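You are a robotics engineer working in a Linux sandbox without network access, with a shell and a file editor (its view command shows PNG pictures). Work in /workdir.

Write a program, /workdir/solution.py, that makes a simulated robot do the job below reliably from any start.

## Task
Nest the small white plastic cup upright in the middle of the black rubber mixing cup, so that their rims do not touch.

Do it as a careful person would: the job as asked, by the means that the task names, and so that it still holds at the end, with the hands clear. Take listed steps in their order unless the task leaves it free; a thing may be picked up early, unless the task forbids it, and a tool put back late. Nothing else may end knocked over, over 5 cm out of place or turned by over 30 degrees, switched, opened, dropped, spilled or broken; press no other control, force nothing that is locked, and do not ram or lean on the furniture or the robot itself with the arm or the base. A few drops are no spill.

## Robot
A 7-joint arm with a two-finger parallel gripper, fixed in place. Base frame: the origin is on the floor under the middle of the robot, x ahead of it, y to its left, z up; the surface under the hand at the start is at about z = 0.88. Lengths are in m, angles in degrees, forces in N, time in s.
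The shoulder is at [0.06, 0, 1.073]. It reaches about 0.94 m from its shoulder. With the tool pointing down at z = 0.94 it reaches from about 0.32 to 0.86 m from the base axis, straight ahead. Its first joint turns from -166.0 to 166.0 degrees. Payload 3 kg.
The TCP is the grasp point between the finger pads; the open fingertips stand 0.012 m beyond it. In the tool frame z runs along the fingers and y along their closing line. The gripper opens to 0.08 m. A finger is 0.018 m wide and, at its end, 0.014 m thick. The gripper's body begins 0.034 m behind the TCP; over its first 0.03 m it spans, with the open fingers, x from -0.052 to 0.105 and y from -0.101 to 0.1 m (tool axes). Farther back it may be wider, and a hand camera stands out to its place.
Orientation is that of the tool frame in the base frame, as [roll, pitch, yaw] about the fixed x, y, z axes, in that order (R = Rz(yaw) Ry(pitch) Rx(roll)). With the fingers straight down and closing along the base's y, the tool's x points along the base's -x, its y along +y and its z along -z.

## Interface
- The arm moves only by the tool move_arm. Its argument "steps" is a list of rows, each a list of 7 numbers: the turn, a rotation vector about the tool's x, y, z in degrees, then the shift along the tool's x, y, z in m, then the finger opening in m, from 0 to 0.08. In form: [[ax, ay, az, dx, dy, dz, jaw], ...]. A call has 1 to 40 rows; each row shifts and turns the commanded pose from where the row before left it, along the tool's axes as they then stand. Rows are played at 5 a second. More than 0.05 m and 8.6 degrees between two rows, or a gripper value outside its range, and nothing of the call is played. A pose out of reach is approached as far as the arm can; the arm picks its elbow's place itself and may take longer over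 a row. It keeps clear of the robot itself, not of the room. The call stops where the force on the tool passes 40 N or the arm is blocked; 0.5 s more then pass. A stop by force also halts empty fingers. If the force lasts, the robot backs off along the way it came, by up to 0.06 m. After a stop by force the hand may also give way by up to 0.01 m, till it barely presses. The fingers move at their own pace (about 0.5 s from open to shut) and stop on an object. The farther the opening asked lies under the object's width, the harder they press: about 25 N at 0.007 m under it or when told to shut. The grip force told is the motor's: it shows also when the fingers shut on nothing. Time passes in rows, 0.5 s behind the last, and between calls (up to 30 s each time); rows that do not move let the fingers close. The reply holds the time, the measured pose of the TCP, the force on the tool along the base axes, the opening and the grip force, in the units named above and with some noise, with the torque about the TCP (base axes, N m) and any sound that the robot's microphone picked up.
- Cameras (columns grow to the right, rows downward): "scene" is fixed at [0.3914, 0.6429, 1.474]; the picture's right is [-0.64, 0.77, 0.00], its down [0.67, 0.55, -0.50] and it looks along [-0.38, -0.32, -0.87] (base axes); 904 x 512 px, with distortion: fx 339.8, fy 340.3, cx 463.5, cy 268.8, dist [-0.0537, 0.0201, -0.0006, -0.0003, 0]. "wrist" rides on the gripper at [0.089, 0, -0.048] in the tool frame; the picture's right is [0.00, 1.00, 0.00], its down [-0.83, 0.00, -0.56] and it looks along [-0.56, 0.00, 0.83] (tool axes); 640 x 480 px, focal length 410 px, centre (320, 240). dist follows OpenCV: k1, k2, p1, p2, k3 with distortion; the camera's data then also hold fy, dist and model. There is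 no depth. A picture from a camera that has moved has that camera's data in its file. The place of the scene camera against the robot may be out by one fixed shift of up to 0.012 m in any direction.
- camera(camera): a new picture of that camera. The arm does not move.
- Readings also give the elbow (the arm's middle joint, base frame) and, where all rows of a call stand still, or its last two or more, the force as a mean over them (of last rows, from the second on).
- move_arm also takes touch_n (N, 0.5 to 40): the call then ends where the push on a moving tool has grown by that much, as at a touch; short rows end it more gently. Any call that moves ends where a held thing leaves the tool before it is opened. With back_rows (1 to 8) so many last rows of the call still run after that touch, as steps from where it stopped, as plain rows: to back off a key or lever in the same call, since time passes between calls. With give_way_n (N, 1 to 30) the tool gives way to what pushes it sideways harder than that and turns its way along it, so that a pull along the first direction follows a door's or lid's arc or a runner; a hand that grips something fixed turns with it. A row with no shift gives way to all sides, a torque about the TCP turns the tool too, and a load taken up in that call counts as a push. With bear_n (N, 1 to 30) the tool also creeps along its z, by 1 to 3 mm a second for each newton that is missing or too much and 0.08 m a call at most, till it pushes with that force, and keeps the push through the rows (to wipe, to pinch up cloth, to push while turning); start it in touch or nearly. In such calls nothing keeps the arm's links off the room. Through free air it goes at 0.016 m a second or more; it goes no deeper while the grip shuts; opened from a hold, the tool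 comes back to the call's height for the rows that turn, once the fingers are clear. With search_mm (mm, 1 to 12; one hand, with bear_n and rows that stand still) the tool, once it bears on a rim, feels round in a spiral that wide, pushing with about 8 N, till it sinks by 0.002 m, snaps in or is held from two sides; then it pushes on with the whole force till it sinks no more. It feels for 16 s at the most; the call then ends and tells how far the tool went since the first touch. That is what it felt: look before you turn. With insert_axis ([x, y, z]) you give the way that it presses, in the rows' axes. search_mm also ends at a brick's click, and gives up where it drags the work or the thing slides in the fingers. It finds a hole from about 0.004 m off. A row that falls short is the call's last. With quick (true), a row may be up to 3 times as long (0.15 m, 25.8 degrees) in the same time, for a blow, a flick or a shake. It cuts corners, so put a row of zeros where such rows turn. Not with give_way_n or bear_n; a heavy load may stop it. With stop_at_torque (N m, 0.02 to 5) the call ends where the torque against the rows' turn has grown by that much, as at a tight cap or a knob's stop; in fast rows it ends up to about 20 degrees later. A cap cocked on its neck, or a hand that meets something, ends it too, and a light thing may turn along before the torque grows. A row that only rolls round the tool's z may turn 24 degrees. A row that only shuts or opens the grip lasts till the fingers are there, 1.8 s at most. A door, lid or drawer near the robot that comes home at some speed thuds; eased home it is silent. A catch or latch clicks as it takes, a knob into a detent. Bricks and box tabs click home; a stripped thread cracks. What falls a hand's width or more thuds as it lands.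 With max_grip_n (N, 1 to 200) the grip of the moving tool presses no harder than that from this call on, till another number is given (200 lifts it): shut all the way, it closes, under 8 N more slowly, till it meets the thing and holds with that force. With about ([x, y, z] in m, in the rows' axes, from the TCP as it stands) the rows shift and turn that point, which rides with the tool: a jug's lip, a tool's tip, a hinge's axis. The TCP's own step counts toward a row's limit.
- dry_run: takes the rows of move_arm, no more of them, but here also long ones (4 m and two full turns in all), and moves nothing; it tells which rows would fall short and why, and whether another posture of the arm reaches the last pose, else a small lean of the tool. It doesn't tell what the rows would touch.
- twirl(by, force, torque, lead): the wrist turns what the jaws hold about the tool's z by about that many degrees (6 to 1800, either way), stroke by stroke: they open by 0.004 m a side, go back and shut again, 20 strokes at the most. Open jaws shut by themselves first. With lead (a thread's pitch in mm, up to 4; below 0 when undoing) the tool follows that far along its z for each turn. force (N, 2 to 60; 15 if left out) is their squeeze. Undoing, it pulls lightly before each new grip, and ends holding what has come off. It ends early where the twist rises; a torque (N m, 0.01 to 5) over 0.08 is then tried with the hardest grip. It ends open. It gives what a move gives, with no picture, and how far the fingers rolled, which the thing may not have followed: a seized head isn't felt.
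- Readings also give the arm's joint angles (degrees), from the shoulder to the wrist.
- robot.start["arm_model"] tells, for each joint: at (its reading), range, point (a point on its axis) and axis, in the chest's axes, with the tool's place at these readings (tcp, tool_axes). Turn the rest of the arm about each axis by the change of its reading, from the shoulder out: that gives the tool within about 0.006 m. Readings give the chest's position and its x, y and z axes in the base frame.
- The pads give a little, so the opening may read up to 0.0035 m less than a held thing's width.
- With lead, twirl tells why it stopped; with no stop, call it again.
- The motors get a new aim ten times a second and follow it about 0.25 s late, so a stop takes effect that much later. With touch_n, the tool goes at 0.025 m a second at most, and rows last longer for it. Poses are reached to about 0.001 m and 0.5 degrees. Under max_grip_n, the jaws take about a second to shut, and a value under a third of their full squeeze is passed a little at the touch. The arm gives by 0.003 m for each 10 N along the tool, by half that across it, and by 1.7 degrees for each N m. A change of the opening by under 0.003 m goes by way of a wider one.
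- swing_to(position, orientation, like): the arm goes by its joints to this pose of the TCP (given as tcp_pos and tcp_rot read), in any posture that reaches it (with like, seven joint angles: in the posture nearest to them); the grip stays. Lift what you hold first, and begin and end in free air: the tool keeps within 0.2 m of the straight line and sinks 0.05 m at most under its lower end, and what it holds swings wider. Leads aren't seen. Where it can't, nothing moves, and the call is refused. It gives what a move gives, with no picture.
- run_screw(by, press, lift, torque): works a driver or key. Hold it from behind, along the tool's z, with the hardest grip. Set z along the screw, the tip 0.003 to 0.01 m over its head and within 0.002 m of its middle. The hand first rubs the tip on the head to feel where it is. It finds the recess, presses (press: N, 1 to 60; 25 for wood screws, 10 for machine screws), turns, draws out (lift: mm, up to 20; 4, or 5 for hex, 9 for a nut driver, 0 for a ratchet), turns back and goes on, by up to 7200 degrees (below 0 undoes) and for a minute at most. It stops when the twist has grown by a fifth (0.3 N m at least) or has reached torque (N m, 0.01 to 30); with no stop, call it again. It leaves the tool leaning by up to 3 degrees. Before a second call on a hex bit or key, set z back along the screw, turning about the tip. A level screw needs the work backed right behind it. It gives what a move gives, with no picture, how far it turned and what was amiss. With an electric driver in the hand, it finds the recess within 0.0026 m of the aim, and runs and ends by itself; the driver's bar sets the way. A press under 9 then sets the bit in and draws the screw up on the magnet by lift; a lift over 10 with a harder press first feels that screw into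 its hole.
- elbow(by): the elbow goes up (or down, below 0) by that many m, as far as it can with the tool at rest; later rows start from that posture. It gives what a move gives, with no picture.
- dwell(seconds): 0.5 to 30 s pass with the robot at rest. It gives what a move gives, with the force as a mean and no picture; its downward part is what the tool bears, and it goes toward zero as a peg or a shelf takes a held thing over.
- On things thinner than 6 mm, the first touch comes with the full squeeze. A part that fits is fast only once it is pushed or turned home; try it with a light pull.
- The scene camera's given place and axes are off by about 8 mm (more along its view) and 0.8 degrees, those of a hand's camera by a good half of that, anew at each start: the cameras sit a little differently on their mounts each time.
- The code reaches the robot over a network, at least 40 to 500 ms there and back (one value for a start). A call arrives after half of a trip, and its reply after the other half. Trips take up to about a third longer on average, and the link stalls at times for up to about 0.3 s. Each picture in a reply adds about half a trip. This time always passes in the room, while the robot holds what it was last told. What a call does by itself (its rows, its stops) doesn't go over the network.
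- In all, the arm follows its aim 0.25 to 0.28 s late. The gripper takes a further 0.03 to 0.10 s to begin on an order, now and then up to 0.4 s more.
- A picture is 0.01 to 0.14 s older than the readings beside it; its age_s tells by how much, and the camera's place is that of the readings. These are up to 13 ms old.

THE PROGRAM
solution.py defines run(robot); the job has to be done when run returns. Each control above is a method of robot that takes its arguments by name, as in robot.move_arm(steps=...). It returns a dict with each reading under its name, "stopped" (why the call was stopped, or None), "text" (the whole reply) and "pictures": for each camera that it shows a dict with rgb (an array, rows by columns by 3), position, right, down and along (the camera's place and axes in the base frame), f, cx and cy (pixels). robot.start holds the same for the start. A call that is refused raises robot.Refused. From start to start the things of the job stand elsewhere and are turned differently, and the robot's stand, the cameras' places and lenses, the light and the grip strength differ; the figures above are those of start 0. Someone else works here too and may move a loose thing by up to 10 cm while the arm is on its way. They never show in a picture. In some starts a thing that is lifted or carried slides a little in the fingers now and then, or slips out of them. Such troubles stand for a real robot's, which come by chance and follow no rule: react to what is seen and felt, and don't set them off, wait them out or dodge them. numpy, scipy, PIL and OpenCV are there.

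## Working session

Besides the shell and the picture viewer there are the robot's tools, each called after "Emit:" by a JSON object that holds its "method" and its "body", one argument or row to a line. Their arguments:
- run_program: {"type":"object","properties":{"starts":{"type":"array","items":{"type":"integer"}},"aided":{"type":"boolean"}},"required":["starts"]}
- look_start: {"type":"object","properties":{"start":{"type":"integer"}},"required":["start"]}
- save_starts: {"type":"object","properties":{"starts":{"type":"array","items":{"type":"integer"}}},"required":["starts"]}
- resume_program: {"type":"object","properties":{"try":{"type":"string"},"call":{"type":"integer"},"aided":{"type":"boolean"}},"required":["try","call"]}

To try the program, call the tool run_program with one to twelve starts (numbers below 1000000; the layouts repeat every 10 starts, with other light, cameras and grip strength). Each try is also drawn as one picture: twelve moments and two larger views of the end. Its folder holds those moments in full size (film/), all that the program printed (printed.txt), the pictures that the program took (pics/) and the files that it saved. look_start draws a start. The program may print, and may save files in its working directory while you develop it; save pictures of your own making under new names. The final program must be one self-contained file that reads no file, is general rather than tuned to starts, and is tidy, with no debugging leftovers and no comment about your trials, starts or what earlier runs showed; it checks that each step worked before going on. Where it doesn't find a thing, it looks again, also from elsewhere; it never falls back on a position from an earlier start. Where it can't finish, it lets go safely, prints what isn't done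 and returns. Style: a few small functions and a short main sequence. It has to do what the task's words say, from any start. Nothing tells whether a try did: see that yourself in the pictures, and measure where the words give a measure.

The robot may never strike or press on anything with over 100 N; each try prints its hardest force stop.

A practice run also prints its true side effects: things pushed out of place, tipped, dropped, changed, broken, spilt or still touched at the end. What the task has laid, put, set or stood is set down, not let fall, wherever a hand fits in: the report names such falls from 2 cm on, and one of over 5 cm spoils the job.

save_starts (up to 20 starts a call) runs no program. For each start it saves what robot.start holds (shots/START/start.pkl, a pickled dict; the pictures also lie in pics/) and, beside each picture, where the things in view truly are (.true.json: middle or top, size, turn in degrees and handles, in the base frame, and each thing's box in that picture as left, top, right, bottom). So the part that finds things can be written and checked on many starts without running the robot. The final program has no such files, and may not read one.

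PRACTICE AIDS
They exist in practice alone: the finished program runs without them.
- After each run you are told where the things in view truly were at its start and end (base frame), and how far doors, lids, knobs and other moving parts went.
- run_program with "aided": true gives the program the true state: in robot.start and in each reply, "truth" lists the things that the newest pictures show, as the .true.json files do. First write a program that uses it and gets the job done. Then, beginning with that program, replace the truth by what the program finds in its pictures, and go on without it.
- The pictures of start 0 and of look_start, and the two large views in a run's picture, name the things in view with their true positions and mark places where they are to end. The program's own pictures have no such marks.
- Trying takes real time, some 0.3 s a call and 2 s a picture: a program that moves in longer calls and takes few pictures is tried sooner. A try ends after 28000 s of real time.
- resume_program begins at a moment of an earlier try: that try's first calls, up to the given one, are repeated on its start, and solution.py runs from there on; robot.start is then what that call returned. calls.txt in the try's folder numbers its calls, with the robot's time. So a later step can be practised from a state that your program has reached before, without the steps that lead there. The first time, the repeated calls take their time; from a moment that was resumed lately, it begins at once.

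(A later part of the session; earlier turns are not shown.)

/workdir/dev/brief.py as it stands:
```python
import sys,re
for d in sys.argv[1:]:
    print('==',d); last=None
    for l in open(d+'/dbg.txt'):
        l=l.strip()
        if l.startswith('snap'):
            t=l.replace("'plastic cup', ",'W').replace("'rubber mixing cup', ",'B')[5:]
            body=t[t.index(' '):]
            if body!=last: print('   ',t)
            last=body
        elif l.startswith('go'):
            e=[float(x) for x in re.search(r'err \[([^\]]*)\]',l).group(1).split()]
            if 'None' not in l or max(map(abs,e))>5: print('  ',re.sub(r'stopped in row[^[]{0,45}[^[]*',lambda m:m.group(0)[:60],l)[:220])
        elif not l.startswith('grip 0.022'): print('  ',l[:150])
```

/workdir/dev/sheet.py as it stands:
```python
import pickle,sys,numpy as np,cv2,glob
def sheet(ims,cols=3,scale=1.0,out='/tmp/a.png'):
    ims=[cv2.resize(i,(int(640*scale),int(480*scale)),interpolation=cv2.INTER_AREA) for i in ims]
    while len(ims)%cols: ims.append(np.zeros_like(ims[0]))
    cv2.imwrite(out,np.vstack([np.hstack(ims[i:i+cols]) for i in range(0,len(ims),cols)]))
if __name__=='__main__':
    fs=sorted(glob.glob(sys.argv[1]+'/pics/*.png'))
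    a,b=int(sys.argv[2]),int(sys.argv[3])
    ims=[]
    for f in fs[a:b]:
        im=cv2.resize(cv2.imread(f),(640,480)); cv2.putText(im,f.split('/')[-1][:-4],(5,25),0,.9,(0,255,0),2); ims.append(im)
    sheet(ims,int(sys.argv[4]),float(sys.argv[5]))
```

Emit:
{"method": "run_program", "body": {
  "starts": [0,1,2,3,4,5,6,7,8,9],
  "aided": true
}}

```text
start 0: the program ran to its end; ended at 69 s after 49 calls; force stops 0; side effects: none; picture: runs/007_start0/film.png
truly, at the start (base frame, m): plastic cup middle [0.265, 0.7, 0.914], turned -90.0 degrees; rubber mixing cup middle [0.66, 0.176, 0.92], turned 81.0 degrees; lid middle [0.342, 0.44, 1.08], turned -90.0 degrees; hand wipe tub middle [0.342, 0.44, 0.982], turned -90.0 degrees; cover cap bag middle [0.202, 0.389, 0.974]; fittings carton middle [0.265, 0.37, 0.929], turned -94.0 degrees; shelf pin bag middle [0.325, 0.292, 0.901]; hinge pack middle [0.197, 0.375, 0.921], turned -94.0 degrees; wall plug box middle [0.42, 0.646, 1.026], turned -140.0 degrees; plastic packer middle [0.49, 0.41, 0.883], turned -75.0 degrees; wall plug middle [0.417, 0.568, 0.887], turned 131.0 degrees; wall plug middle [0.429, 0.579, 0.887], turned 124.0 degrees; wall plug tub middle [0.43, 0.635, 0.942], turned -50.0 degrees; wall plug middle [0.444, 0.59, 0.887], turned -50.0 degrees; wall plug middle [0.456, 0.601, 0.887], turned 123.0 degrees; hanger screw middle [0.55, 0.51, 0.884], turned 10.0 degrees
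truly, at the end (base frame, m): plastic cup middle [0.661, 0.176, 0.918], turned -52.0 degrees; rubber mixing cup middle [0.66, 0.176, 0.92], turned 81.0 degrees; board offcut middle [0.69, 0.41, 0.925], turned -50.0 degrees; board offcut middle [0.69, 0.41, 0.907], turned -6.0 degrees; board offcut middle [0.69, 0.41, 0.889], turned -22.0 degrees; plastic packer middle [0.49, 0.41, 0.883], turned -75.0 degrees; lid middle [0.342, 0.44, 1.08], turned -90.0 degrees; shelf pin bag middle [0.325, 0.292, 0.901]
truly, parts that move: sander switch slides from 0 (shut) to 14 (open) mm: 0 at the start, 0 to 0 on the way, 0 at the end

start 1: the program ran to its end; ended at 71 s after 49 calls; force stops 0; side effects: none; picture: runs/007_start1/film.png
truly, at the start (base frame, m): plastic cup middle [0.18, 0.686, 0.914], turned -5.0 degrees; rubber mixing cup middle [0.791, 0.189, 0.92], turned -124.0 degrees; lid middle [0.342, 0.44, 1.08], turned -90.0 degrees; cover cap bag middle [0.202, 0.389, 0.974]; hand wipe tub middle [0.342, 0.44, 0.982], turned -90.0 degrees; shelf pin bag middle [0.325, 0.292, 0.901]; fittings carton middle [0.265, 0.37, 0.929], turned -94.0 degrees; hinge pack middle [0.197, 0.375, 0.921], turned -94.0 degrees; plastic packer middle [0.49, 0.41, 0.883], turned -75.0 degrees; wall plug box middle [0.42, 0.646, 1.026], turned -140.0 degrees
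truly, at the end (base frame, m): plastic cup middle [0.793, 0.189, 0.918], turned 20.0 degrees; rubber mixing cup middle [0.791, 0.189, 0.92], turned -124.0 degrees; sander switch middle [0.934, 0.334, 0.985], slid to 0.0 (shut 0.0, open 0.014); sander battery middle [0.927, 0.401, 1.023], turned -78.0 degrees; board offcut middle [0.69, 0.41, 0.925], turned -50.0 degrees; sander battery release key middle [0.914, 0.462, 1.023], turned to -0.0 degrees (shut 0.0, open 12.0); board offcut middle [0.69, 0.41, 0.907], turned -6.0 degrees; orbital sander middle [0.923, 0.42, 0.939], turned -78.0 degrees; board offcut middle [0.69, 0.41, 0.889], turned -22.0 degrees; velour sanding sheet middle [0.925, 0.41, 0.88], turned -78.0 degrees
truly, parts that move: sander battery release key turns from 0 (shut) to 12 (open) degrees: -0 at the start, -0 to -0 on the way, -0 at the end; sander switch slides from 0 (shut) to 14 (open) mm: 0 at the start, 0 to 0 on the way, 0 at the end

start 2: the program ran to its end; ended at 71 s after 49 calls; force stops 0; side effects: plug box was pushed out of place; plug tub was pushed out of place; picture: runs/007_start2/film.png
truly, at the start (base frame, m): plastic cup middle [0.315, 0.7, 0.914], turned -90.0 degrees; rubber mixing cup middle [0.633, 0.169, 0.92], turned -112.0 degrees; lid middle [0.392, 0.44, 1.08], turned -90.0 degrees; shelf pin bag middle [0.375, 0.292, 0.901]; hand wipe tub middle [0.392, 0.44, 0.982], turned -90.0 degrees; cover cap bag middle [0.252, 0.389, 0.974]; fittings carton middle [0.315, 0.37, 0.929], turned -94.0 degrees; hinge pack middle [0.247, 0.375, 0.921], turned -94.0 degrees; plastic packer middle [0.54, 0.41, 0.883], turned -75.0 degrees
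truly, at the end (base frame, m): plastic cup middle [0.636, 0.171, 0.918], turned -54.0 degrees; rubber mixing cup middle [0.633, 0.169, 0.92], turned -112.0 degrees; lid middle [0.392, 0.44, 1.08], turned -90.0 degrees; board offcut middle [0.74, 0.41, 0.925], turned -50.0 degrees; shelf pin bag middle [0.375, 0.292, 0.901]; board offcut middle [0.74, 0.41, 0.907], turned -6.0 degrees; plastic packer middle [0.54, 0.41, 0.883], turned -75.0 degrees; board offcut middle [0.74, 0.41, 0.889], turned -22.0 degrees; hand wipe tub middle [0.392, 0.44, 0.982], turned -90.0 degrees

start 3: the program ran to its end; ended at 81 s after 49 calls; force stops 0; side effects: none; picture: runs/007_start3/film.png
truly, at the start (base frame, m): plastic cup middle [0.253, 0.713, 0.914], turned 166.0 degrees; rubber mixing cup middle [0.734, 0.229, 0.92], turned 63.0 degrees; cover cap bag middle [0.252, 0.389, 0.974]; spirit level middle [0.095, 0.62, 0.914], turned -87.0 degrees; hinge pack middle [0.247, 0.375, 0.921], turned -94.0 degrees; lid middle [0.392, 0.44, 1.08], turned -90.0 degrees; wall plug middle [0.24, 0.61, 0.885], turned -40.0 degrees; fittings carton middle [0.315, 0.37, 0.929], turned -94.0 degrees; hand wipe tub middle [0.392, 0.44, 0.982], turned -90.0 degrees
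truly, at the end (base frame, m): plastic cup middle [0.724, 0.227, 0.918], turned -129.0 degrees; rubber mixing cup middle [0.734, 0.229, 0.92], turned 63.0 degrees; board offcut middle [0.74, 0.41, 0.925], turned -50.0 degrees; board offcut middle [0.74, 0.41, 0.907], turned -6.0 degrees; board offcut middle [0.74, 0.41, 0.889], turned -22.0 degrees; sander battery middle [0.977, 0.401, 1.023], turned -78.0 degrees; sander battery release key middle [0.964, 0.462, 1.023], turned to -0.0 degrees (shut 0.0, open 12.0); plastic packer middle [0.54, 0.41, 0.883], turned -75.0 degrees; orbital sander middle [0.973, 0.42, 0.939], turned -78.0 degrees; lid middle [0.392, 0.44, 1.08], turned -90.0 degrees; hanger screw middle [0.6, 0.51, 0.884], turned 10.0 degrees; shelf pin bag middle [0.375, 0.292, 0.901]; velour sanding sheet middle [0.975, 0.41, 0.88], turned -78.0 degrees
truly, parts that move: sander battery release key turns from 0 (shut) to 12 (open) degrees: -0 at the start, -0 to -0 on the way, -0 at the end; sander switch slides from 0 (shut) to 14 (open) mm: 0 at the start, 0 to 0 on the way, 0 at the end; drill driver chuck turns from 0 (shut) to 360 (open) degrees: -0 at the start, -0 to -0 on the way, -0 at the end

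start 4: the program ran to its end; ended at 75 s after 49 calls; force stops 0; side effects: none; picture: runs/007_start4/film.png
truly, at the start (base frame, m): plastic cup middle [0.233, 0.697, 0.914], turned 173.0 degrees; rubber mixing cup middle [0.664, 0.127, 0.92], turned -91.0 degrees; lid middle [0.342, 0.44, 1.08], turned -90.0 degrees; shelf pin bag middle [0.325, 0.292, 0.901]; hand wipe tub middle [0.342, 0.44, 0.982], turned -90.0 degrees; cover cap bag middle [0.202, 0.389, 0.974]; fittings carton middle [0.265, 0.37, 0.929], turned -94.0 degrees; hinge pack middle [0.197, 0.375, 0.921], turned -94.0 degrees; plastic packer middle [0.49, 0.41, 0.883], turned -75.0 degrees
truly, at the end (base frame, m): plastic cup middle [0.667, 0.126, 0.918], turned -161.0 degrees; rubber mixing cup middle [0.664, 0.127, 0.92], turned -91.0 degrees; board offcut middle [0.69, 0.41, 0.925], turned -50.0 degrees; board offcut middle [0.69, 0.41, 0.907], turned -6.0 degrees; board offcut middle [0.69, 0.41, 0.889], turned -22.0 degrees; sander battery middle [0.927, 0.401, 1.023], turned -78.0 degrees
truly, parts that move: sander switch slides from 0 (shut) to 14 (open) mm: 0 at the start, 0 to 0 on the way, 0 at the end; sander battery release key turns from 0 (shut) to 12 (open) degrees: -0 at the start, -0 to -0 on the way, -0 at the end

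start 5: the program ran to its end; ended at 65 s after 49 calls; force stops 0; side effects: none; picture: runs/007_start5/film.png
truly, at the start (base frame, m): plastic cup middle [0.168, 0.759, 0.914], turned -82.0 degrees; rubber mixing cup middle [0.636, 0.245, 0.92], turned 54.0 degrees; cover cap bag middle [0.202, 0.439, 0.974]; hinge pack middle [0.197, 0.425, 0.921], turned -94.0 degrees; lid middle [0.342, 0.49, 1.08], turned -90.0 degrees; fittings carton middle [0.265, 0.42, 0.929], turned -94.0 degrees; spirit level middle [0.045, 0.67, 0.914], turned -87.0 degrees; hand wipe tub middle [0.342, 0.49, 0.982], turned -90.0 degrees; shelf pin bag middle [0.325, 0.342, 0.901]; wall plug middle [0.19, 0.66, 0.885], turned -40.0 degrees
truly, at the end (base frame, m): plastic cup middle [0.637, 0.247, 0.918], turned -38.0 degrees; rubber mixing cup middle [0.636, 0.245, 0.92], turned 54.0 degrees; board offcut middle [0.69, 0.46, 0.925], turned -50.0 degrees; board offcut middle [0.69, 0.46, 0.907], turned -6.0 degrees; board offcut middle [0.69, 0.46, 0.889], turned -22.0 degrees; plastic packer middle [0.49, 0.46, 0.883], turned -75.0 degrees; lid middle [0.342, 0.49, 1.08], turned -90.0 degrees; shelf pin bag middle [0.325, 0.342, 0.901]; hand wipe tub middle [0.342, 0.49, 0.982], turned -90.0 degrees
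truly, parts that move: drill driver chuck turns from 0 (shut) to 360 (open) degrees: -0 at the start, -0 to -0 on the way, -0 at the end

start 6: the program ran to its end; ended at 69 s after 50 calls; force stops 0; side effects: none; picture: runs/007_start6/film.png
truly, at the start (base frame, m): plastic cup middle [0.315, 0.75, 0.914], turned -90.0 degrees; rubber mixing cup middle [0.65, 0.255, 0.92], turned 146.0 degrees; cover cap bag middle [0.252, 0.439, 0.974]; hinge pack middle [0.247, 0.425, 0.921], turned -94.0 degrees; lid middle [0.392, 0.49, 1.08], turned -90.0 degrees; fittings carton middle [0.315, 0.42, 0.929], turned -94.0 degrees; spirit level middle [0.095, 0.67, 0.914], turned -87.0 degrees; hand wipe tub middle [0.392, 0.49, 0.982], turned -90.0 degrees
truly, at the end (base frame, m): plastic cup middle [0.315, 0.75, 0.914], turned -90.0 degrees; rubber mixing cup middle [0.641, 0.182, 0.92], turned 165.0 degrees; shelf pin bag middle [0.375, 0.342, 0.901]; board offcut middle [0.74, 0.46, 0.925], turned -50.0 degrees; lid middle [0.392, 0.49, 1.08], turned -90.0 degrees; board offcut middle [0.74, 0.46, 0.907], turned -6.0 degrees; plastic packer middle [0.54, 0.46, 0.883], turned -75.0 degrees; board offcut middle [0.74, 0.46, 0.889], turned -22.0 degrees
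truly, parts that move: sander switch slides from 0 (shut) to 14 (open) mm: 0 at the start, 0 to 0 on the way, 0 at the end; drill driver chuck turns from 0 (shut) to 360 (open) degrees: -0 at the start, -0 to -0 on the way, -0 at the end

start 7: the program ran to its end; ended at 72 s after 49 calls; force stops 0; side effects: none; picture: runs/007_start7/film.png
truly, at the start (base frame, m): plastic cup middle [0.158, 0.704, 0.914], turned -161.0 degrees; rubber mixing cup middle [0.756, 0.113, 0.92], turned -86.0 degrees; lid middle [0.292, 0.44, 1.08], turned -90.0 degrees; shelf pin bag middle [0.275, 0.292, 0.901]; hand wipe tub middle [0.292, 0.44, 0.982], turned -90.0 degrees; cover cap bag middle [0.152, 0.389, 0.974]
truly, at the end (base frame, m): plastic cup middle [0.758, 0.113, 0.918], turned -144.0 degrees; rubber mixing cup middle [0.756, 0.113, 0.92], turned -86.0 degrees; sander battery middle [0.877, 0.401, 1.023], turned -78.0 degrees; board offcut middle [0.64, 0.41, 0.925], turned -50.0 degrees; sander battery release key middle [0.864, 0.462, 1.023], turned to -0.0 degrees (shut 0.0, open 12.0); board offcut middle [0.64, 0.41, 0.907], turned -6.0 degrees; orbital sander middle [0.873, 0.42, 0.939], turned -78.0 degrees; board offcut middle [0.64, 0.41, 0.889], turned -22.0 degrees
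truly, parts that move: sander switch slides from 0 (shut) to 14 (open) mm: 0 at the start, 0 to 0 on the way, 0 at the end; sander battery release key turns from 0 (shut) to 12 (open) degrees: -0 at the start, -0 to -0 on the way, -0 at the end

start 8: the program ran to its end; ended at 77 s after 49 calls; force stops 0; side effects: none; picture: runs/007_start8/film.png
truly, at the start (base frame, m): plastic cup middle [0.201, 0.741, 0.914], turned -79.0 degrees; rubber mixing cup middle [0.82, 0.244, 0.92], turned -131.0 degrees; cover cap bag middle [0.152, 0.439, 0.974]; lid middle [0.292, 0.49, 1.08], turned -90.0 degrees; hinge pack middle [0.147, 0.425, 0.921], turned -94.0 degrees; fittings carton middle [0.215, 0.42, 0.929], turned -94.0 degrees; hand wipe tub middle [0.292, 0.49, 0.982], turned -90.0 degrees; spirit level middle [-0.005, 0.67, 0.914], turned -87.0 degrees; shelf pin bag middle [0.275, 0.342, 0.901]; wall plug middle [0.14, 0.66, 0.885], turned -40.0 degrees
truly, at the end (base frame, m): plastic cup middle [0.82, 0.244, 0.918], turned -50.0 degrees; rubber mixing cup middle [0.82, 0.244, 0.92], turned -131.0 degrees; sander switch middle [0.884, 0.384, 0.985], slid to 0.0 (shut 0.0, open 0.014); sander battery middle [0.877, 0.451, 1.023], turned -78.0 degrees; sander battery release key middle [0.864, 0.512, 1.023], turned to -0.0 degrees (shut 0.0, open 12.0); orbital sander middle [0.873, 0.47, 0.939], turned -78.0 degrees; board offcut middle [0.64, 0.46, 0.925], turned -50.0 degrees; velour sanding sheet middle [0.875, 0.46, 0.88], turned -78.0 degrees; board offcut middle [0.64, 0.46, 0.907], turned -6.0 degrees; board offcut middle [0.64, 0.46, 0.889], turned -22.0 degrees; drill bit middle [1.018, 0.498, 0.945], turned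 176.0 degrees; drill bit middle [1.014, 0.532, 0.953], turned 175.0 degrees; drill bit middle [1.044, 0.502, 0.945], turned 171.0 degrees; drill bit middle [1.039, 0.535, 0.953], turned 154.0 degrees; drill bit middle [1.07, 0.505, 0.945], turned 174.0 degrees; drill bit middle [1.065, 0.539, 0.953], turned 167.0 degrees
truly, parts that move: sander battery release key turns from 0 (shut) to 12 (open) degrees: -0 at the start, -0 to -0 on the way, -0 at the end; sander switch slides from 0 (shut) to 14 (open) mm: 0 at the start, 0 to 0 on the way, 0 at the end

start 9: the program ran to its end; ended at 75 s after 49 calls; force stops 0; side effects: none; picture: runs/007_start9/film.png
truly, at the start (base frame, m): plastic cup middle [0.666, 0.308, 0.914], turned 119.0 degrees; rubber mixing cup middle [0.547, -0.206, 0.92], turned -110.0 degrees; lid middle [0.553, 0.069, 1.08], turned -135.0 degrees; cover cap bag middle [0.418, 0.132, 0.974]; hand wipe tub middle [0.553, 0.069, 0.982], turned -135.0 degrees; hinge pack middle [0.404, 0.125, 0.921], turned -139.0 degrees; fittings carton middle [0.449, 0.074, 0.929], turned -139.0 degrees; shelf pin bag middle [0.437, -0.024, 0.901]; wall plug box middle [0.754, 0.16, 1.026], turned 175.0 degrees; plastic packer middle [0.636, -0.057, 0.883], turned -120.0 degrees; wall plug middle [0.696, 0.107, 0.887], turned 86.0 degrees; wall plug middle [0.698, 0.15, 0.887], turned 83.0 degrees; wall plug middle [0.566, 0.297, 0.885], turned -85.0 degrees; wall plug tub middle [0.753, 0.145, 0.942], turned -95.0 degrees; wall plug middle [0.717, 0.147, 0.887], turned 91.0 degrees; wall plug middle [0.702, 0.191, 0.887], turned 80.0 degrees
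truly, at the end (base frame, m): plastic cup middle [0.546, -0.21, 0.918], turned -149.0 degrees; rubber mixing cup middle [0.547, -0.206, 0.92], turned -110.0 degrees; lid middle [0.553, 0.069, 1.08], turned -135.0 degrees; shelf pin bag middle [0.437, -0.024, 0.901]; plastic packer middle [0.636, -0.057, 0.883], turned -120.0 degrees; hand wipe tub middle [0.553, 0.069, 0.982], turned -135.0 degrees; board offcut middle [0.778, -0.198, 0.925], turned -95.0 degrees; board offcut middle [0.778, -0.198, 0.907], turned -51.0 degrees; board offcut middle [0.778, -0.198, 0.889], turned -67.0 degrees; fittings carton middle [0.449, 0.074, 0.929], turned -139.0 degrees; cover cap bag middle [0.418, 0.132, 0.974]; hinge pack middle [0.404, 0.125, 0.921], turned -139.0 degrees
truly, parts that move: sander switch slides from 0 (shut) to 14 (open) mm: 0 at the start, 0 to 0 on the way, 0 at the end; drill driver chuck turns from 0 (shut) to 360 (open) degrees: -0 at the start, -0 to -0 on the way, -0 at the end
```

```bash
cd /workdir; python3 dev/brief.py runs/007_start{0,2,3,6,9} | cut -c1-210
```

```text
== runs/007_start0
    B [(W[0.265, 0.7, 0.914], 0, [0.88, 0.948]), (B[0.66, 0.176, 0.92], 0, [0.88, 0.961])]
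    hover [(W[0.247, 0.752, 0.914], 0, [0.88, 0.948]), (B[0.66, 0.176, 0.92], 0, [0.88, 0.961])]
   grip 0.045 0.0313 None
    held [(W[0.247, 0.752, 0.914], 0, [0.88, 0.949]), (B[0.66, 0.176, 0.92], 0, [0.88, 0.961])]
    held [(W[0.248, 0.752, 0.974], 0, [0.94, 1.009]), (B[0.66, 0.176, 0.92], 0, [0.88, 0.961])]
   go [0.2416 0.7408 1.1748] err [  0.9   3.6 -72.9] 0.2 None [79.3, 55.9, -1.0, 27.8, -9.1, 97.0, 94.0] [0.1171, 0.303, 1.1827] 0.0313 46.0
    held [(W[0.245, 0.744, 1.071], 1, [1.036, 1.106]), (B[0.66, 0.176, 0.92], 0, [0.88, 0.961])]
    over [(W[0.66, 0.177, 1.149], 1, [1.114, 1.183]), (B[0.66, 0.176, 0.92], 0, [0.88, 0.961])]
    over [(W[0.661, 0.176, 1.013], 1, [0.979, 1.048]), (B[0.66, 0.176, 0.92], 0, [0.88, 0.961])]
    in [(W[0.661, 0.176, 0.948], 1, [0.914, 0.983]), (B[0.66, 0.176, 0.92], 0, [0.88, 0.961])]
   go [0.658  0.1754 0.9388] err [ 0.6  0.3 10.3] 0.1 stopped in row 12: the force on the tool changed by as much [33.2, 17.9, -17.3, 117.8, 8.7, 35.5, -5.8] [0.2163, 0.0737, 1.3528] 0.0313 59.3
    down [(W[0.661, 0.176, 0.919], 1, [0.884, 0.953]), (B[0.66, 0.176, 0.92], 0, [0.88, 0.961])]
   grip 0.0 0.0001 None
    up [(W[0.661, 0.176, 0.918], 0, [0.884, 0.952]), (B[0.66, 0.176, 0.92], 0, [0.88, 0.961])]
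== runs/007_start2
    B [(W[0.315, 0.7, 0.914], 0, [0.88, 0.948]), (B[0.633, 0.169, 0.92], 0, [0.88, 0.961])]
    hover [(W[0.285, 0.759, 0.914], 0, [0.88, 0.948]), (B[0.633, 0.169, 0.92], 0, [0.88, 0.961])]
   grip 0.045 0.0291 None
    held [(W[0.285, 0.759, 0.914], 0, [0.88, 0.949]), (B[0.633, 0.169, 0.92], 0, [0.88, 0.961])]
   go [0.283  0.7597 1.0048] err [-0.1  0.6 -8.8] 0.3 None [73.1, 66.5, 12.3, 24.5, -21.0, 90.9, 98.0] [0.1333, 0.3138, 1.1245] 0.0291 45.4
    held [(W[0.287, 0.759, 0.967], 0, [0.933, 1.002]), (B[0.633, 0.169, 0.92], 0, [0.88, 0.961])]
   go [0.272  0.7291 1.1748] err [   5.4   17.5 -111.9] 0.3 None [74.3, 61.7, 9.0, 23.2, -17.9, 96.4, 96.7] [0.1312, 0.3089, 1.15] 0.0292 47.1
    held [(W[0.281, 0.745, 1.034], 0, [0.999, 1.068]), (B[0.633, 0.169, 0.92], 0, [0.88, 0.961])]
    over [(W[0.637, 0.169, 1.151], 0, [1.117, 1.186]), (B[0.633, 0.169, 0.92], 0, [0.88, 0.961])]
    over [(W[0.635, 0.169, 1.014], 0, [0.979, 1.048]), (B[0.633, 0.169, 0.92], 0, [0.88, 0.961])]
    in [(W[0.634, 0.169, 0.951], 0, [0.916, 0.985]), (B[0.633, 0.169, 0.92], 0, [0.88, 0.961])]
   go [0.631  0.1684 0.9388] err [-0.   1.3  8.7] 0.5 stopped in row 13: the force on the tool changed by as much [18.8, 13.1, -2.3, 124.3, 0.8, 32.4, -0.9] [0.2049, 0.0447, 1.3601] 0.0293 61.2
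    down [(W[0.635, 0.171, 0.918], 0, [0.884, 0.953]), (B[0.633, 0.169, 0.92], 0, [0.88, 0.961])]
   grip 0.0 0.0 None
    up [(W[0.636, 0.171, 0.918], 0, [0.884, 0.952]), (B[0.633, 0.169, 0.92], 0, [0.88, 0.961])]
== runs/007_start3
    B [(W[0.253, 0.713, 0.914], 0, [0.88, 0.948]), (B[0.734, 0.229, 0.92], 0, [0.88, 0.961])]
   grip 0.045 0.0319 None
    held [(W[0.253, 0.713, 0.914], 0, [0.88, 0.949]), (B[0.734, 0.229, 0.92], 0, [0.88, 0.961])]
    held [(W[0.253, 0.712, 0.974], 0, [0.939, 1.008]), (B[0.734, 0.229, 0.92], 0, [0.88, 0.961])]
    held [(W[0.247, 0.691, 1.144], 0, [1.11, 1.178]), (B[0.734, 0.229, 0.92], 0, [0.88, 0.961])]
    over [(W[0.736, 0.231, 1.149], 0, [1.114, 1.183]), (B[0.734, 0.229, 0.92], 0, [0.88, 0.961])]
    over [(W[0.734, 0.229, 1.013], 0, [0.978, 1.047]), (B[0.734, 0.229, 0.92], 0, [0.88, 0.961])]
    in [(W[0.735, 0.23, 0.947], 0, [0.913, 0.981]), (B[0.734, 0.229, 0.92], 0, [0.88, 0.961]), ('cup hinge', [0.872, 0.603, 0.89], 0, [0.88, 0.901])]
   go [0.732  0.2283 0.9388] err [ 0.5  0.4 10.5] 0.1 stopped in row 12: the force on the tool changed by as much [20.6, 30.5, -2.1, 96.4, 1.5, 43.1, -0.9] [0.2782, 0.0796, 1.302] 0.0322 69.9
    down [(W[0.735, 0.23, 0.918], 0, [0.884, 0.953]), (B[0.734, 0.229, 0.92], 0, [0.88, 0.961]), ('cup hinge', [0.872, 0.603, 0.89], 0, [0.88, 0.901])]
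   grip 0.0 0.0 None
    up [(W[0.724, 0.227, 0.918], 0, [0.884, 0.953]), (B[0.734, 0.229, 0.92], 0, [0.88, 0.961])]
== runs/007_start6
    B [(W[0.315, 0.75, 0.914], 0, [0.88, 0.948]), (B[0.65, 0.255, 0.92], 0, [0.88, 0.961])]
   go [0.3016 0.7107 1.159 ] err [-24.1  20.   -1.3] 82.7 None [76.8, 52.2, 6.6, 28.0, -24.8, 97.9, -75.1] [0.1211, 0.2922, 1.2001] 0.0 25.8
   go [0.3369 0.7113 1.1584] err [-59.7  17.7  -0.5] 171.1 None [78.6, 51.6, 0.9, 28.8, -20.3, 97.6, -75.0] [0.1186, 0.2938, 1.2012] 0.0 27.6
   go [0.3208 0.664  1.145 ] err [-43.7  64.1  12.1] 170.2 None [78.9, 52.7, -0.1, 26.9, -19.5, 98.7, -74.5] [0.1171, 0.2948, 1.2013] 0.0 29.4
   go [0.29   0.6823 1.1448] err [-12.4  44.2  11.4] 167.5 None [78.6, 52.0, 0.3, 28.2, -19.4, 98.5, -73.3] [0.119, 0.2935, 1.2036] 0.0 31.1
   go [0.313  0.7507 0.9898] err [-36.2 -24.8 164.8] 166.6 None [79.0, 52.5, -0.5, 27.5, -18.8, 99.0, -72.5] [0.12, 0.2942, 1.2049] 0.0 32.2
   go [0.313  0.7507 0.9898] err [-36.  -26.2 163.8] 165.6 None [81.5, 50.8, -8.8, 31.0, -11.8, 97.2, -72.6] [0.1172, 0.2912, 1.2091] 0.0 33.9
   go [0.313  0.7507 0.9448] err [-32.  -30.  189.1] 151.0 None [82.7, 41.7, -10.1, 50.0, -10.2, 86.2, -56.7] [0.1073, 0.2697, 1.2555] 0.0 36.9
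   grip 0.045 0.0449 None
   go [0.313  0.7507 1.0048] err [-27.8 -27.6 110.6] 129.9 None [80.9, 53.9, -13.6, 30.2, -2.5, 98.0, -38.7] [0.1277, 0.2945, 1.1959] 0.0449 42.2
   go [0.2831 0.6618 1.1748] err [  1.6  54.5 -55.2] 118.8 None [79.6, 56.4, -13.5, 24.5, -0.3, 102.3, -28.2] [0.1363, 0.2988, 1.1804] 0.0449 44.0
    in [(W[0.315, 0.75, 0.914], 0, [0.88, 0.948]), (B[0.63, 0.179, 0.92], 0, [0.88, 0.961])]
   go [0.6481 0.2542 0.9388] err [ 1.  -0.3 35.1] 0.5 stopped in row 4: the force on the tool changed by as much a[54.5, 20.8, -33.0, 112.5, 16.3, 41.1, -10.5] [0.1995, 0.1152, 1.3443] 0.0449 57.1
   grip 0.0 0.0 None
    up [(W[0.315, 0.75, 0.914], 0, [0.88, 0.948]), (B[0.641, 0.182, 0.92], 0, [0.88, 0.961])]
== runs/007_start9
    B [(W[0.666, 0.308, 0.914], 0, [0.88, 0.948]), (B[0.547, -0.206, 0.92], 0, [0.88, 0.961])]
   grip 0.045 0.0317 None
    held [(W[0.666, 0.308, 0.915], 1, [0.88, 0.949]), (B[0.547, -0.206, 0.92], 0, [0.88, 0.961])]
    held [(W[0.666, 0.31, 0.975], 0, [0.94, 1.01]), (B[0.547, -0.206, 0.92], 0, [0.88, 0.961])]
    held [(W[0.666, 0.308, 1.143], 1, [1.108, 1.177]), (B[0.547, -0.206, 0.92], 0, [0.88, 0.961])]
    over [(W[0.544, -0.205, 1.149], 0, [1.115, 1.184]), (B[0.547, -0.206, 0.92], 0, [0.88, 0.961])]
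    over [(W[0.549, -0.205, 1.014], 1, [0.979, 1.048]), (B[0.547, -0.206, 0.92], 0, [0.88, 0.961])]
    in [(W[0.545, -0.206, 0.949], 0, [0.914, 0.983]), (B[0.547, -0.206, 0.92], 0, [0.88, 0.961])]
   go [ 0.5451 -0.2052  0.9388] err [-0.4  0.3 10.3] 0.5 stopped in row 12: the force on the tool changed by as much [-2.8, 3.2, -20.0, 137.9, 2.0, 29.5, -1.6] [0.1533, -0.0334, 1.3829] 0.0322 63.9
    down [(W[0.546, -0.205, 0.918], 1, [0.884, 0.953]), (B[0.547, -0.206, 0.92], 0, [0.88, 0.961])]
   grip 0.0 0.0 None
    up [(W[0.546, -0.21, 0.918], 0, [0.884, 0.952]), (B[0.547, -0.206, 0.92], 0, [0.88, 0.961])]
```

```bash
cd /workdir; for s in 3 9; do grep -v "^snap" runs/007_start$s/dbg.txt | tail -8 | sed 's/stopped in row[^[]*/STOP /' | cut -c1-200; done; echo; grep "^go" runs/007_start6/dbg.txt | sed -n 4,8p | cut -c1-200; python3 dev/brief.py runs/007_start{1,4,5,7,8} | grep -E "==| down| up|go" | grep -v stopped | cut -c1-200;  python3 dev/sheet.py runs/007_start3 2 30 5 0.55
```

```text
go [0.732  0.2283 1.1788] err [1.9 1.6 0.7] 0.0 None [19.0, 22.8, -0.3, 74.1, 0.1, 73.1, 0.0] [0.2482, 0.0621, 1.3285] 0.032 60.5
go [0.732  0.2283 1.0438] err [-0.5  0.2 -0. ] 0.0 None [20.9, 24.4, -2.6, 91.6, 1.4, 54.0, -0.8] [0.2536, 0.0693, 1.3291] 0.032 63.2
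go [0.732  0.2283 0.9788] err [ 0.2  0.6 -0.6] 0.0 None [20.7, 28.4, -2.2, 95.4, 1.5, 46.3, -0.9] [0.2712, 0.0775, 1.3128] 0.0322 66.2
go [0.732  0.2283 0.9388] err [ 0.5  0.4 10.5] 0.1 STOP [20.6, 30.5, -2.1, 96.4, 1.5, 43.1, -0.9] [0.2782, 0.0796, 1.302] 0.0322 69.9
grip 0.0 0.0 None
go [0.732  0.2283 1.0088] err [ 0.3 -0.4  0.3] 0.1 None [20.5, 26.3, -2.1, 94.0, 1.2, 49.8, -0.8] [0.2611, 0.0701, 1.3206] 0.0 74.1
go [0.6947 0.2156 1.172 ] err [-1.1  0.6 -0.3] 0.4 None [20.2, 20.9, -1.7, 75.5, 0.5, 83.3, -0.2] [0.2413, 0.0636, 1.3392] 0.0 76.6
go [0.7167 0.1881 1.1714] err [-0.1 -0.2 -0.6] 0.2 None [17.7, 19.9, -9.2, 80.0, 24.9, 77.4, 74.3] [0.2383, 0.0437, 1.3413] 0.0 80.4
go [ 0.5451 -0.2052  1.1788] err [-2.3  0.5  0.8] 0.2 None [-2.3, -13.5, -18.7, 119.4, -5.5, 63.6, 4.1] [0.0604, -0.0264, 1.3987] 0.0322 55.2
go [ 0.5451 -0.2052  1.0438] err [ 2.8 -0.   0.3] 0.5 None [-2.7, -6.4, -20.0, 132.8, -2.8, 43.1, 2.3] [0.0998, -0.0305, 1.3951] 0.0322 57.7
go [ 0.5451 -0.2052  0.9788] err [-1.1 -0.5  0.4] 0.2 None [-2.7, -0.6, -20.3, 137.2, -0.3, 33.3, -0.1] [0.1323, -0.0341, 1.3871] 0.0322 60.4
go [ 0.5451 -0.2052  0.9388] err [-0.4  0.3 10.3] 0.5 STOP [-2.8, 3.2, -20.0, 137.9, 2.0, 29.5, -1.6] [0.1533, -0.0334, 1.3829] 0.0322 63.9
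grip 0.0 0.0 None
go [ 0.5451 -0.2052  1.0088] err [-0.4  0.8  0.5] 0.2 None [-2.9, -3.8, -19.9, 135.7, -2.2, 37.8, 1.5] [0.116, -0.0312, 1.3916] 0.0 68.1
go [ 0.5088 -0.1898  1.172 ] err [0.1 0.4 0.4] 0.5 None [-3.3, -14.2, -17.7, 118.5, -4.2, 74.9, 4.0] [0.0575, -0.0241, 1.3979] 0.0 70.4
go [ 0.5069 -0.225   1.1714] err [ 0.6 -0.4 -0.5] 0.4 None [-13.1, -14.4, -18.9, 121.3, 17.4, 68.8, 74.0] [0.0504, -0.0254, 1.3991] 0.0 74.1

go [0.6097 0.2737 1.1714] err [0.8 0.2 0.1] 0.4 None [45.8, 6.3, -14.1, 98.8, -20.9, 71.4, -74.3] [0.1579, 0.0698, 1.3793] 0.0 14.6
go [0.5638 0.2539 1.158 ] err [ 0.1 -0.5  0.6] 0.4 None [46.0, -9.0, -12.9, 121.6, -32.2, 53.5, -59.9] [0.0947, 0.0076, 1.3992] 0.0 16.7
go [0.258  0.6853 1.145 ] err [-2.1 -0.9 -1.1] 0.4 None [71.6, 17.5, 8.1, 91.2, -31.2, 56.0, -64.2] [0.1037, 0.1676, 1.3516] 0.0 21.9
go [0.2741 0.7327 1.1584] err [ 0.6  0.3 -0.7] 0.4 None [74.9, 42.5, 8.5, 46.1, -26.7, 87.5, -78.9] [0.1163, 0.2689, 1.2505] 0.0 24.1
go [0.3016 0.7107 1.159 ] err [-24.1  20.   -1.3] 82.7 None [76.8, 52.2, 6.6, 28.0, -24.8, 97.9, -75.1] [0.1211, 0.2922, 1.2001] 0.0 25.8
== runs/007_start1
    down [(W[0.793, 0.189, 0.918], 0, [0.884, 0.953]), (B[0.791, 0.189, 0.92], 0, [0.88, 0.961]), ('cup hinge', [0.822, 0.603, 0.89], 0, [0.88, 0.901])]
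    up [(W[0.793, 0.189, 0.918], 0, [0.884, 0.952]), (B[0.791, 0.189, 0.92], 0, [0.88, 0.961])]
== runs/007_start4
    down [(W[0.667, 0.126, 0.919], 1, [0.884, 0.953]), (B[0.664, 0.127, 0.92], 0, [0.88, 0.961])]
    up [(W[0.667, 0.126, 0.918], 0, [0.884, 0.952]), (B[0.664, 0.127, 0.92], 0, [0.88, 0.961])]
== runs/007_start5
   go [0.1622 0.7179 1.159 ] err [-18.5   7.8   0.2] 52.8 None [83.0, 52.8, 15.0, 24.5, -24.2, 107.6, -47.2] [0.0749, 0.298, 1.1988] 0.0 22.1
   go [0.1967 0.7251 1.1584] err [-52.5  -0.1   0.6] 141.6 None [82.7, 51.8, 15.0, 26.4, -23.9, 107.1, -46.4] [0.0776, 0.2977, 1.2071] 0.0 23.0
   go [0.1896 0.6755 1.145 ] err [-45.4  48.2  14.2] 140.4 None [82.5, 51.7, 15.3, 26.6, -24.0, 107.3, -45.4] [0.0772, 0.2995, 1.205] 0.0 24.1
   go [0.1595 0.7131 1.1448] err [-15.1   8.6  12. ] 132.5 None [82.3, 52.0, 14.5, 26.0, -21.8, 107.9, -37.9] [0.0792, 0.2971, 1.205] 0.0 25.2
    down [(W[0.636, 0.246, 0.919], 1, [0.884, 0.954]), (B[0.636, 0.245, 0.92], 0, [0.88, 0.961])]
    up [(W[0.637, 0.247, 0.918], 0, [0.884, 0.952]), (B[0.636, 0.245, 0.92], 0, [0.88, 0.961])]
== runs/007_start7
    down [(W[0.757, 0.113, 0.918], 0, [0.884, 0.953]), (B[0.756, 0.113, 0.92], 0, [0.88, 0.961])]
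    up [(W[0.758, 0.113, 0.918], 0, [0.884, 0.952]), (B[0.756, 0.113, 0.92], 0, [0.88, 0.961])]
== runs/007_start8
   go [0.7805 0.2313 1.172 ] err [ 20.  -25.7  -0.5] 89.6 None [6.7, 52.3, 10.3, 27.0, 12.5, 95.3, 84.2] [0.3564, 0.0479, 1.205] 0.0002 10.6
   go [0.7817 0.2665 1.1714] err [ 18.  -60.5  -0.1] 178.5 None [5.3, 50.6, 13.7, 30.5, 10.0, 93.8, 84.1] [0.3509, 0.0486, 1.2116] 0.0002 12.3
   go [0.7341 0.2512 1.158 ] err [ 63.5 -45.3  12.3] 177.4 None [2.9, 50.9, 21.4, 31.0, 3.6, 93.9, 84.6] [0.3502, 0.0472, 1.2112] 0.0002 14.1
   go [0.1535 0.669  1.145 ] err [ 638.4 -454.3   23.7] 126.0 None [3.8, 51.9, 21.5, 29.3, 3.4, 95.6, 82.8] [0.3556, 0.0536, 1.2084] 0.0002 16.7
   go [0.1629 0.7182 1.1584] err [ 626.5 -499.3   10.3] 125.8 None [4.8, 53.6, 21.5, 26.0, 3.1, 97.5, 82.0] [0.353, 0.0555, 1.2] 0.0002 18.4
   go [0.1932 0.7002 1.159 ] err [ 583.5 -453.9    7.6] 139.4 None [6.5, 52.2, 22.3, 28.6, 1.9, 97.4, 79.8] [0.3498, 0.0636, 1.2074] 0.0002 20.1
    down [(W[0.82, 0.245, 0.919], 1, [0.884, 0.953]), (B[0.82, 0.244, 0.92], 0, [0.88, 0.961])]
    up [(W[0.82, 0.244, 0.918], 0, [0.884, 0.952]), (B[0.82, 0.244, 0.92], 0, [0.88, 0.961])]
   go [0.7805 0.2313 1.172 ] err [  8.    4.2 -38.4] 2.5 None [12.4, 56.8, 22.4, 22.9, -19.4, 99.3, 3.5] [0.3528, 0.0969, 1.1848] 0.0 73.6
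   go [0.802  0.2034 1.1714] err [-14.3  31.5 -37.6] 89.4 None [11.7, 55.4, 22.6, 25.6, -19.0, 98.5, 5.1] [0.3511, 0.0917, 1.1904] 0.0 75.4
```

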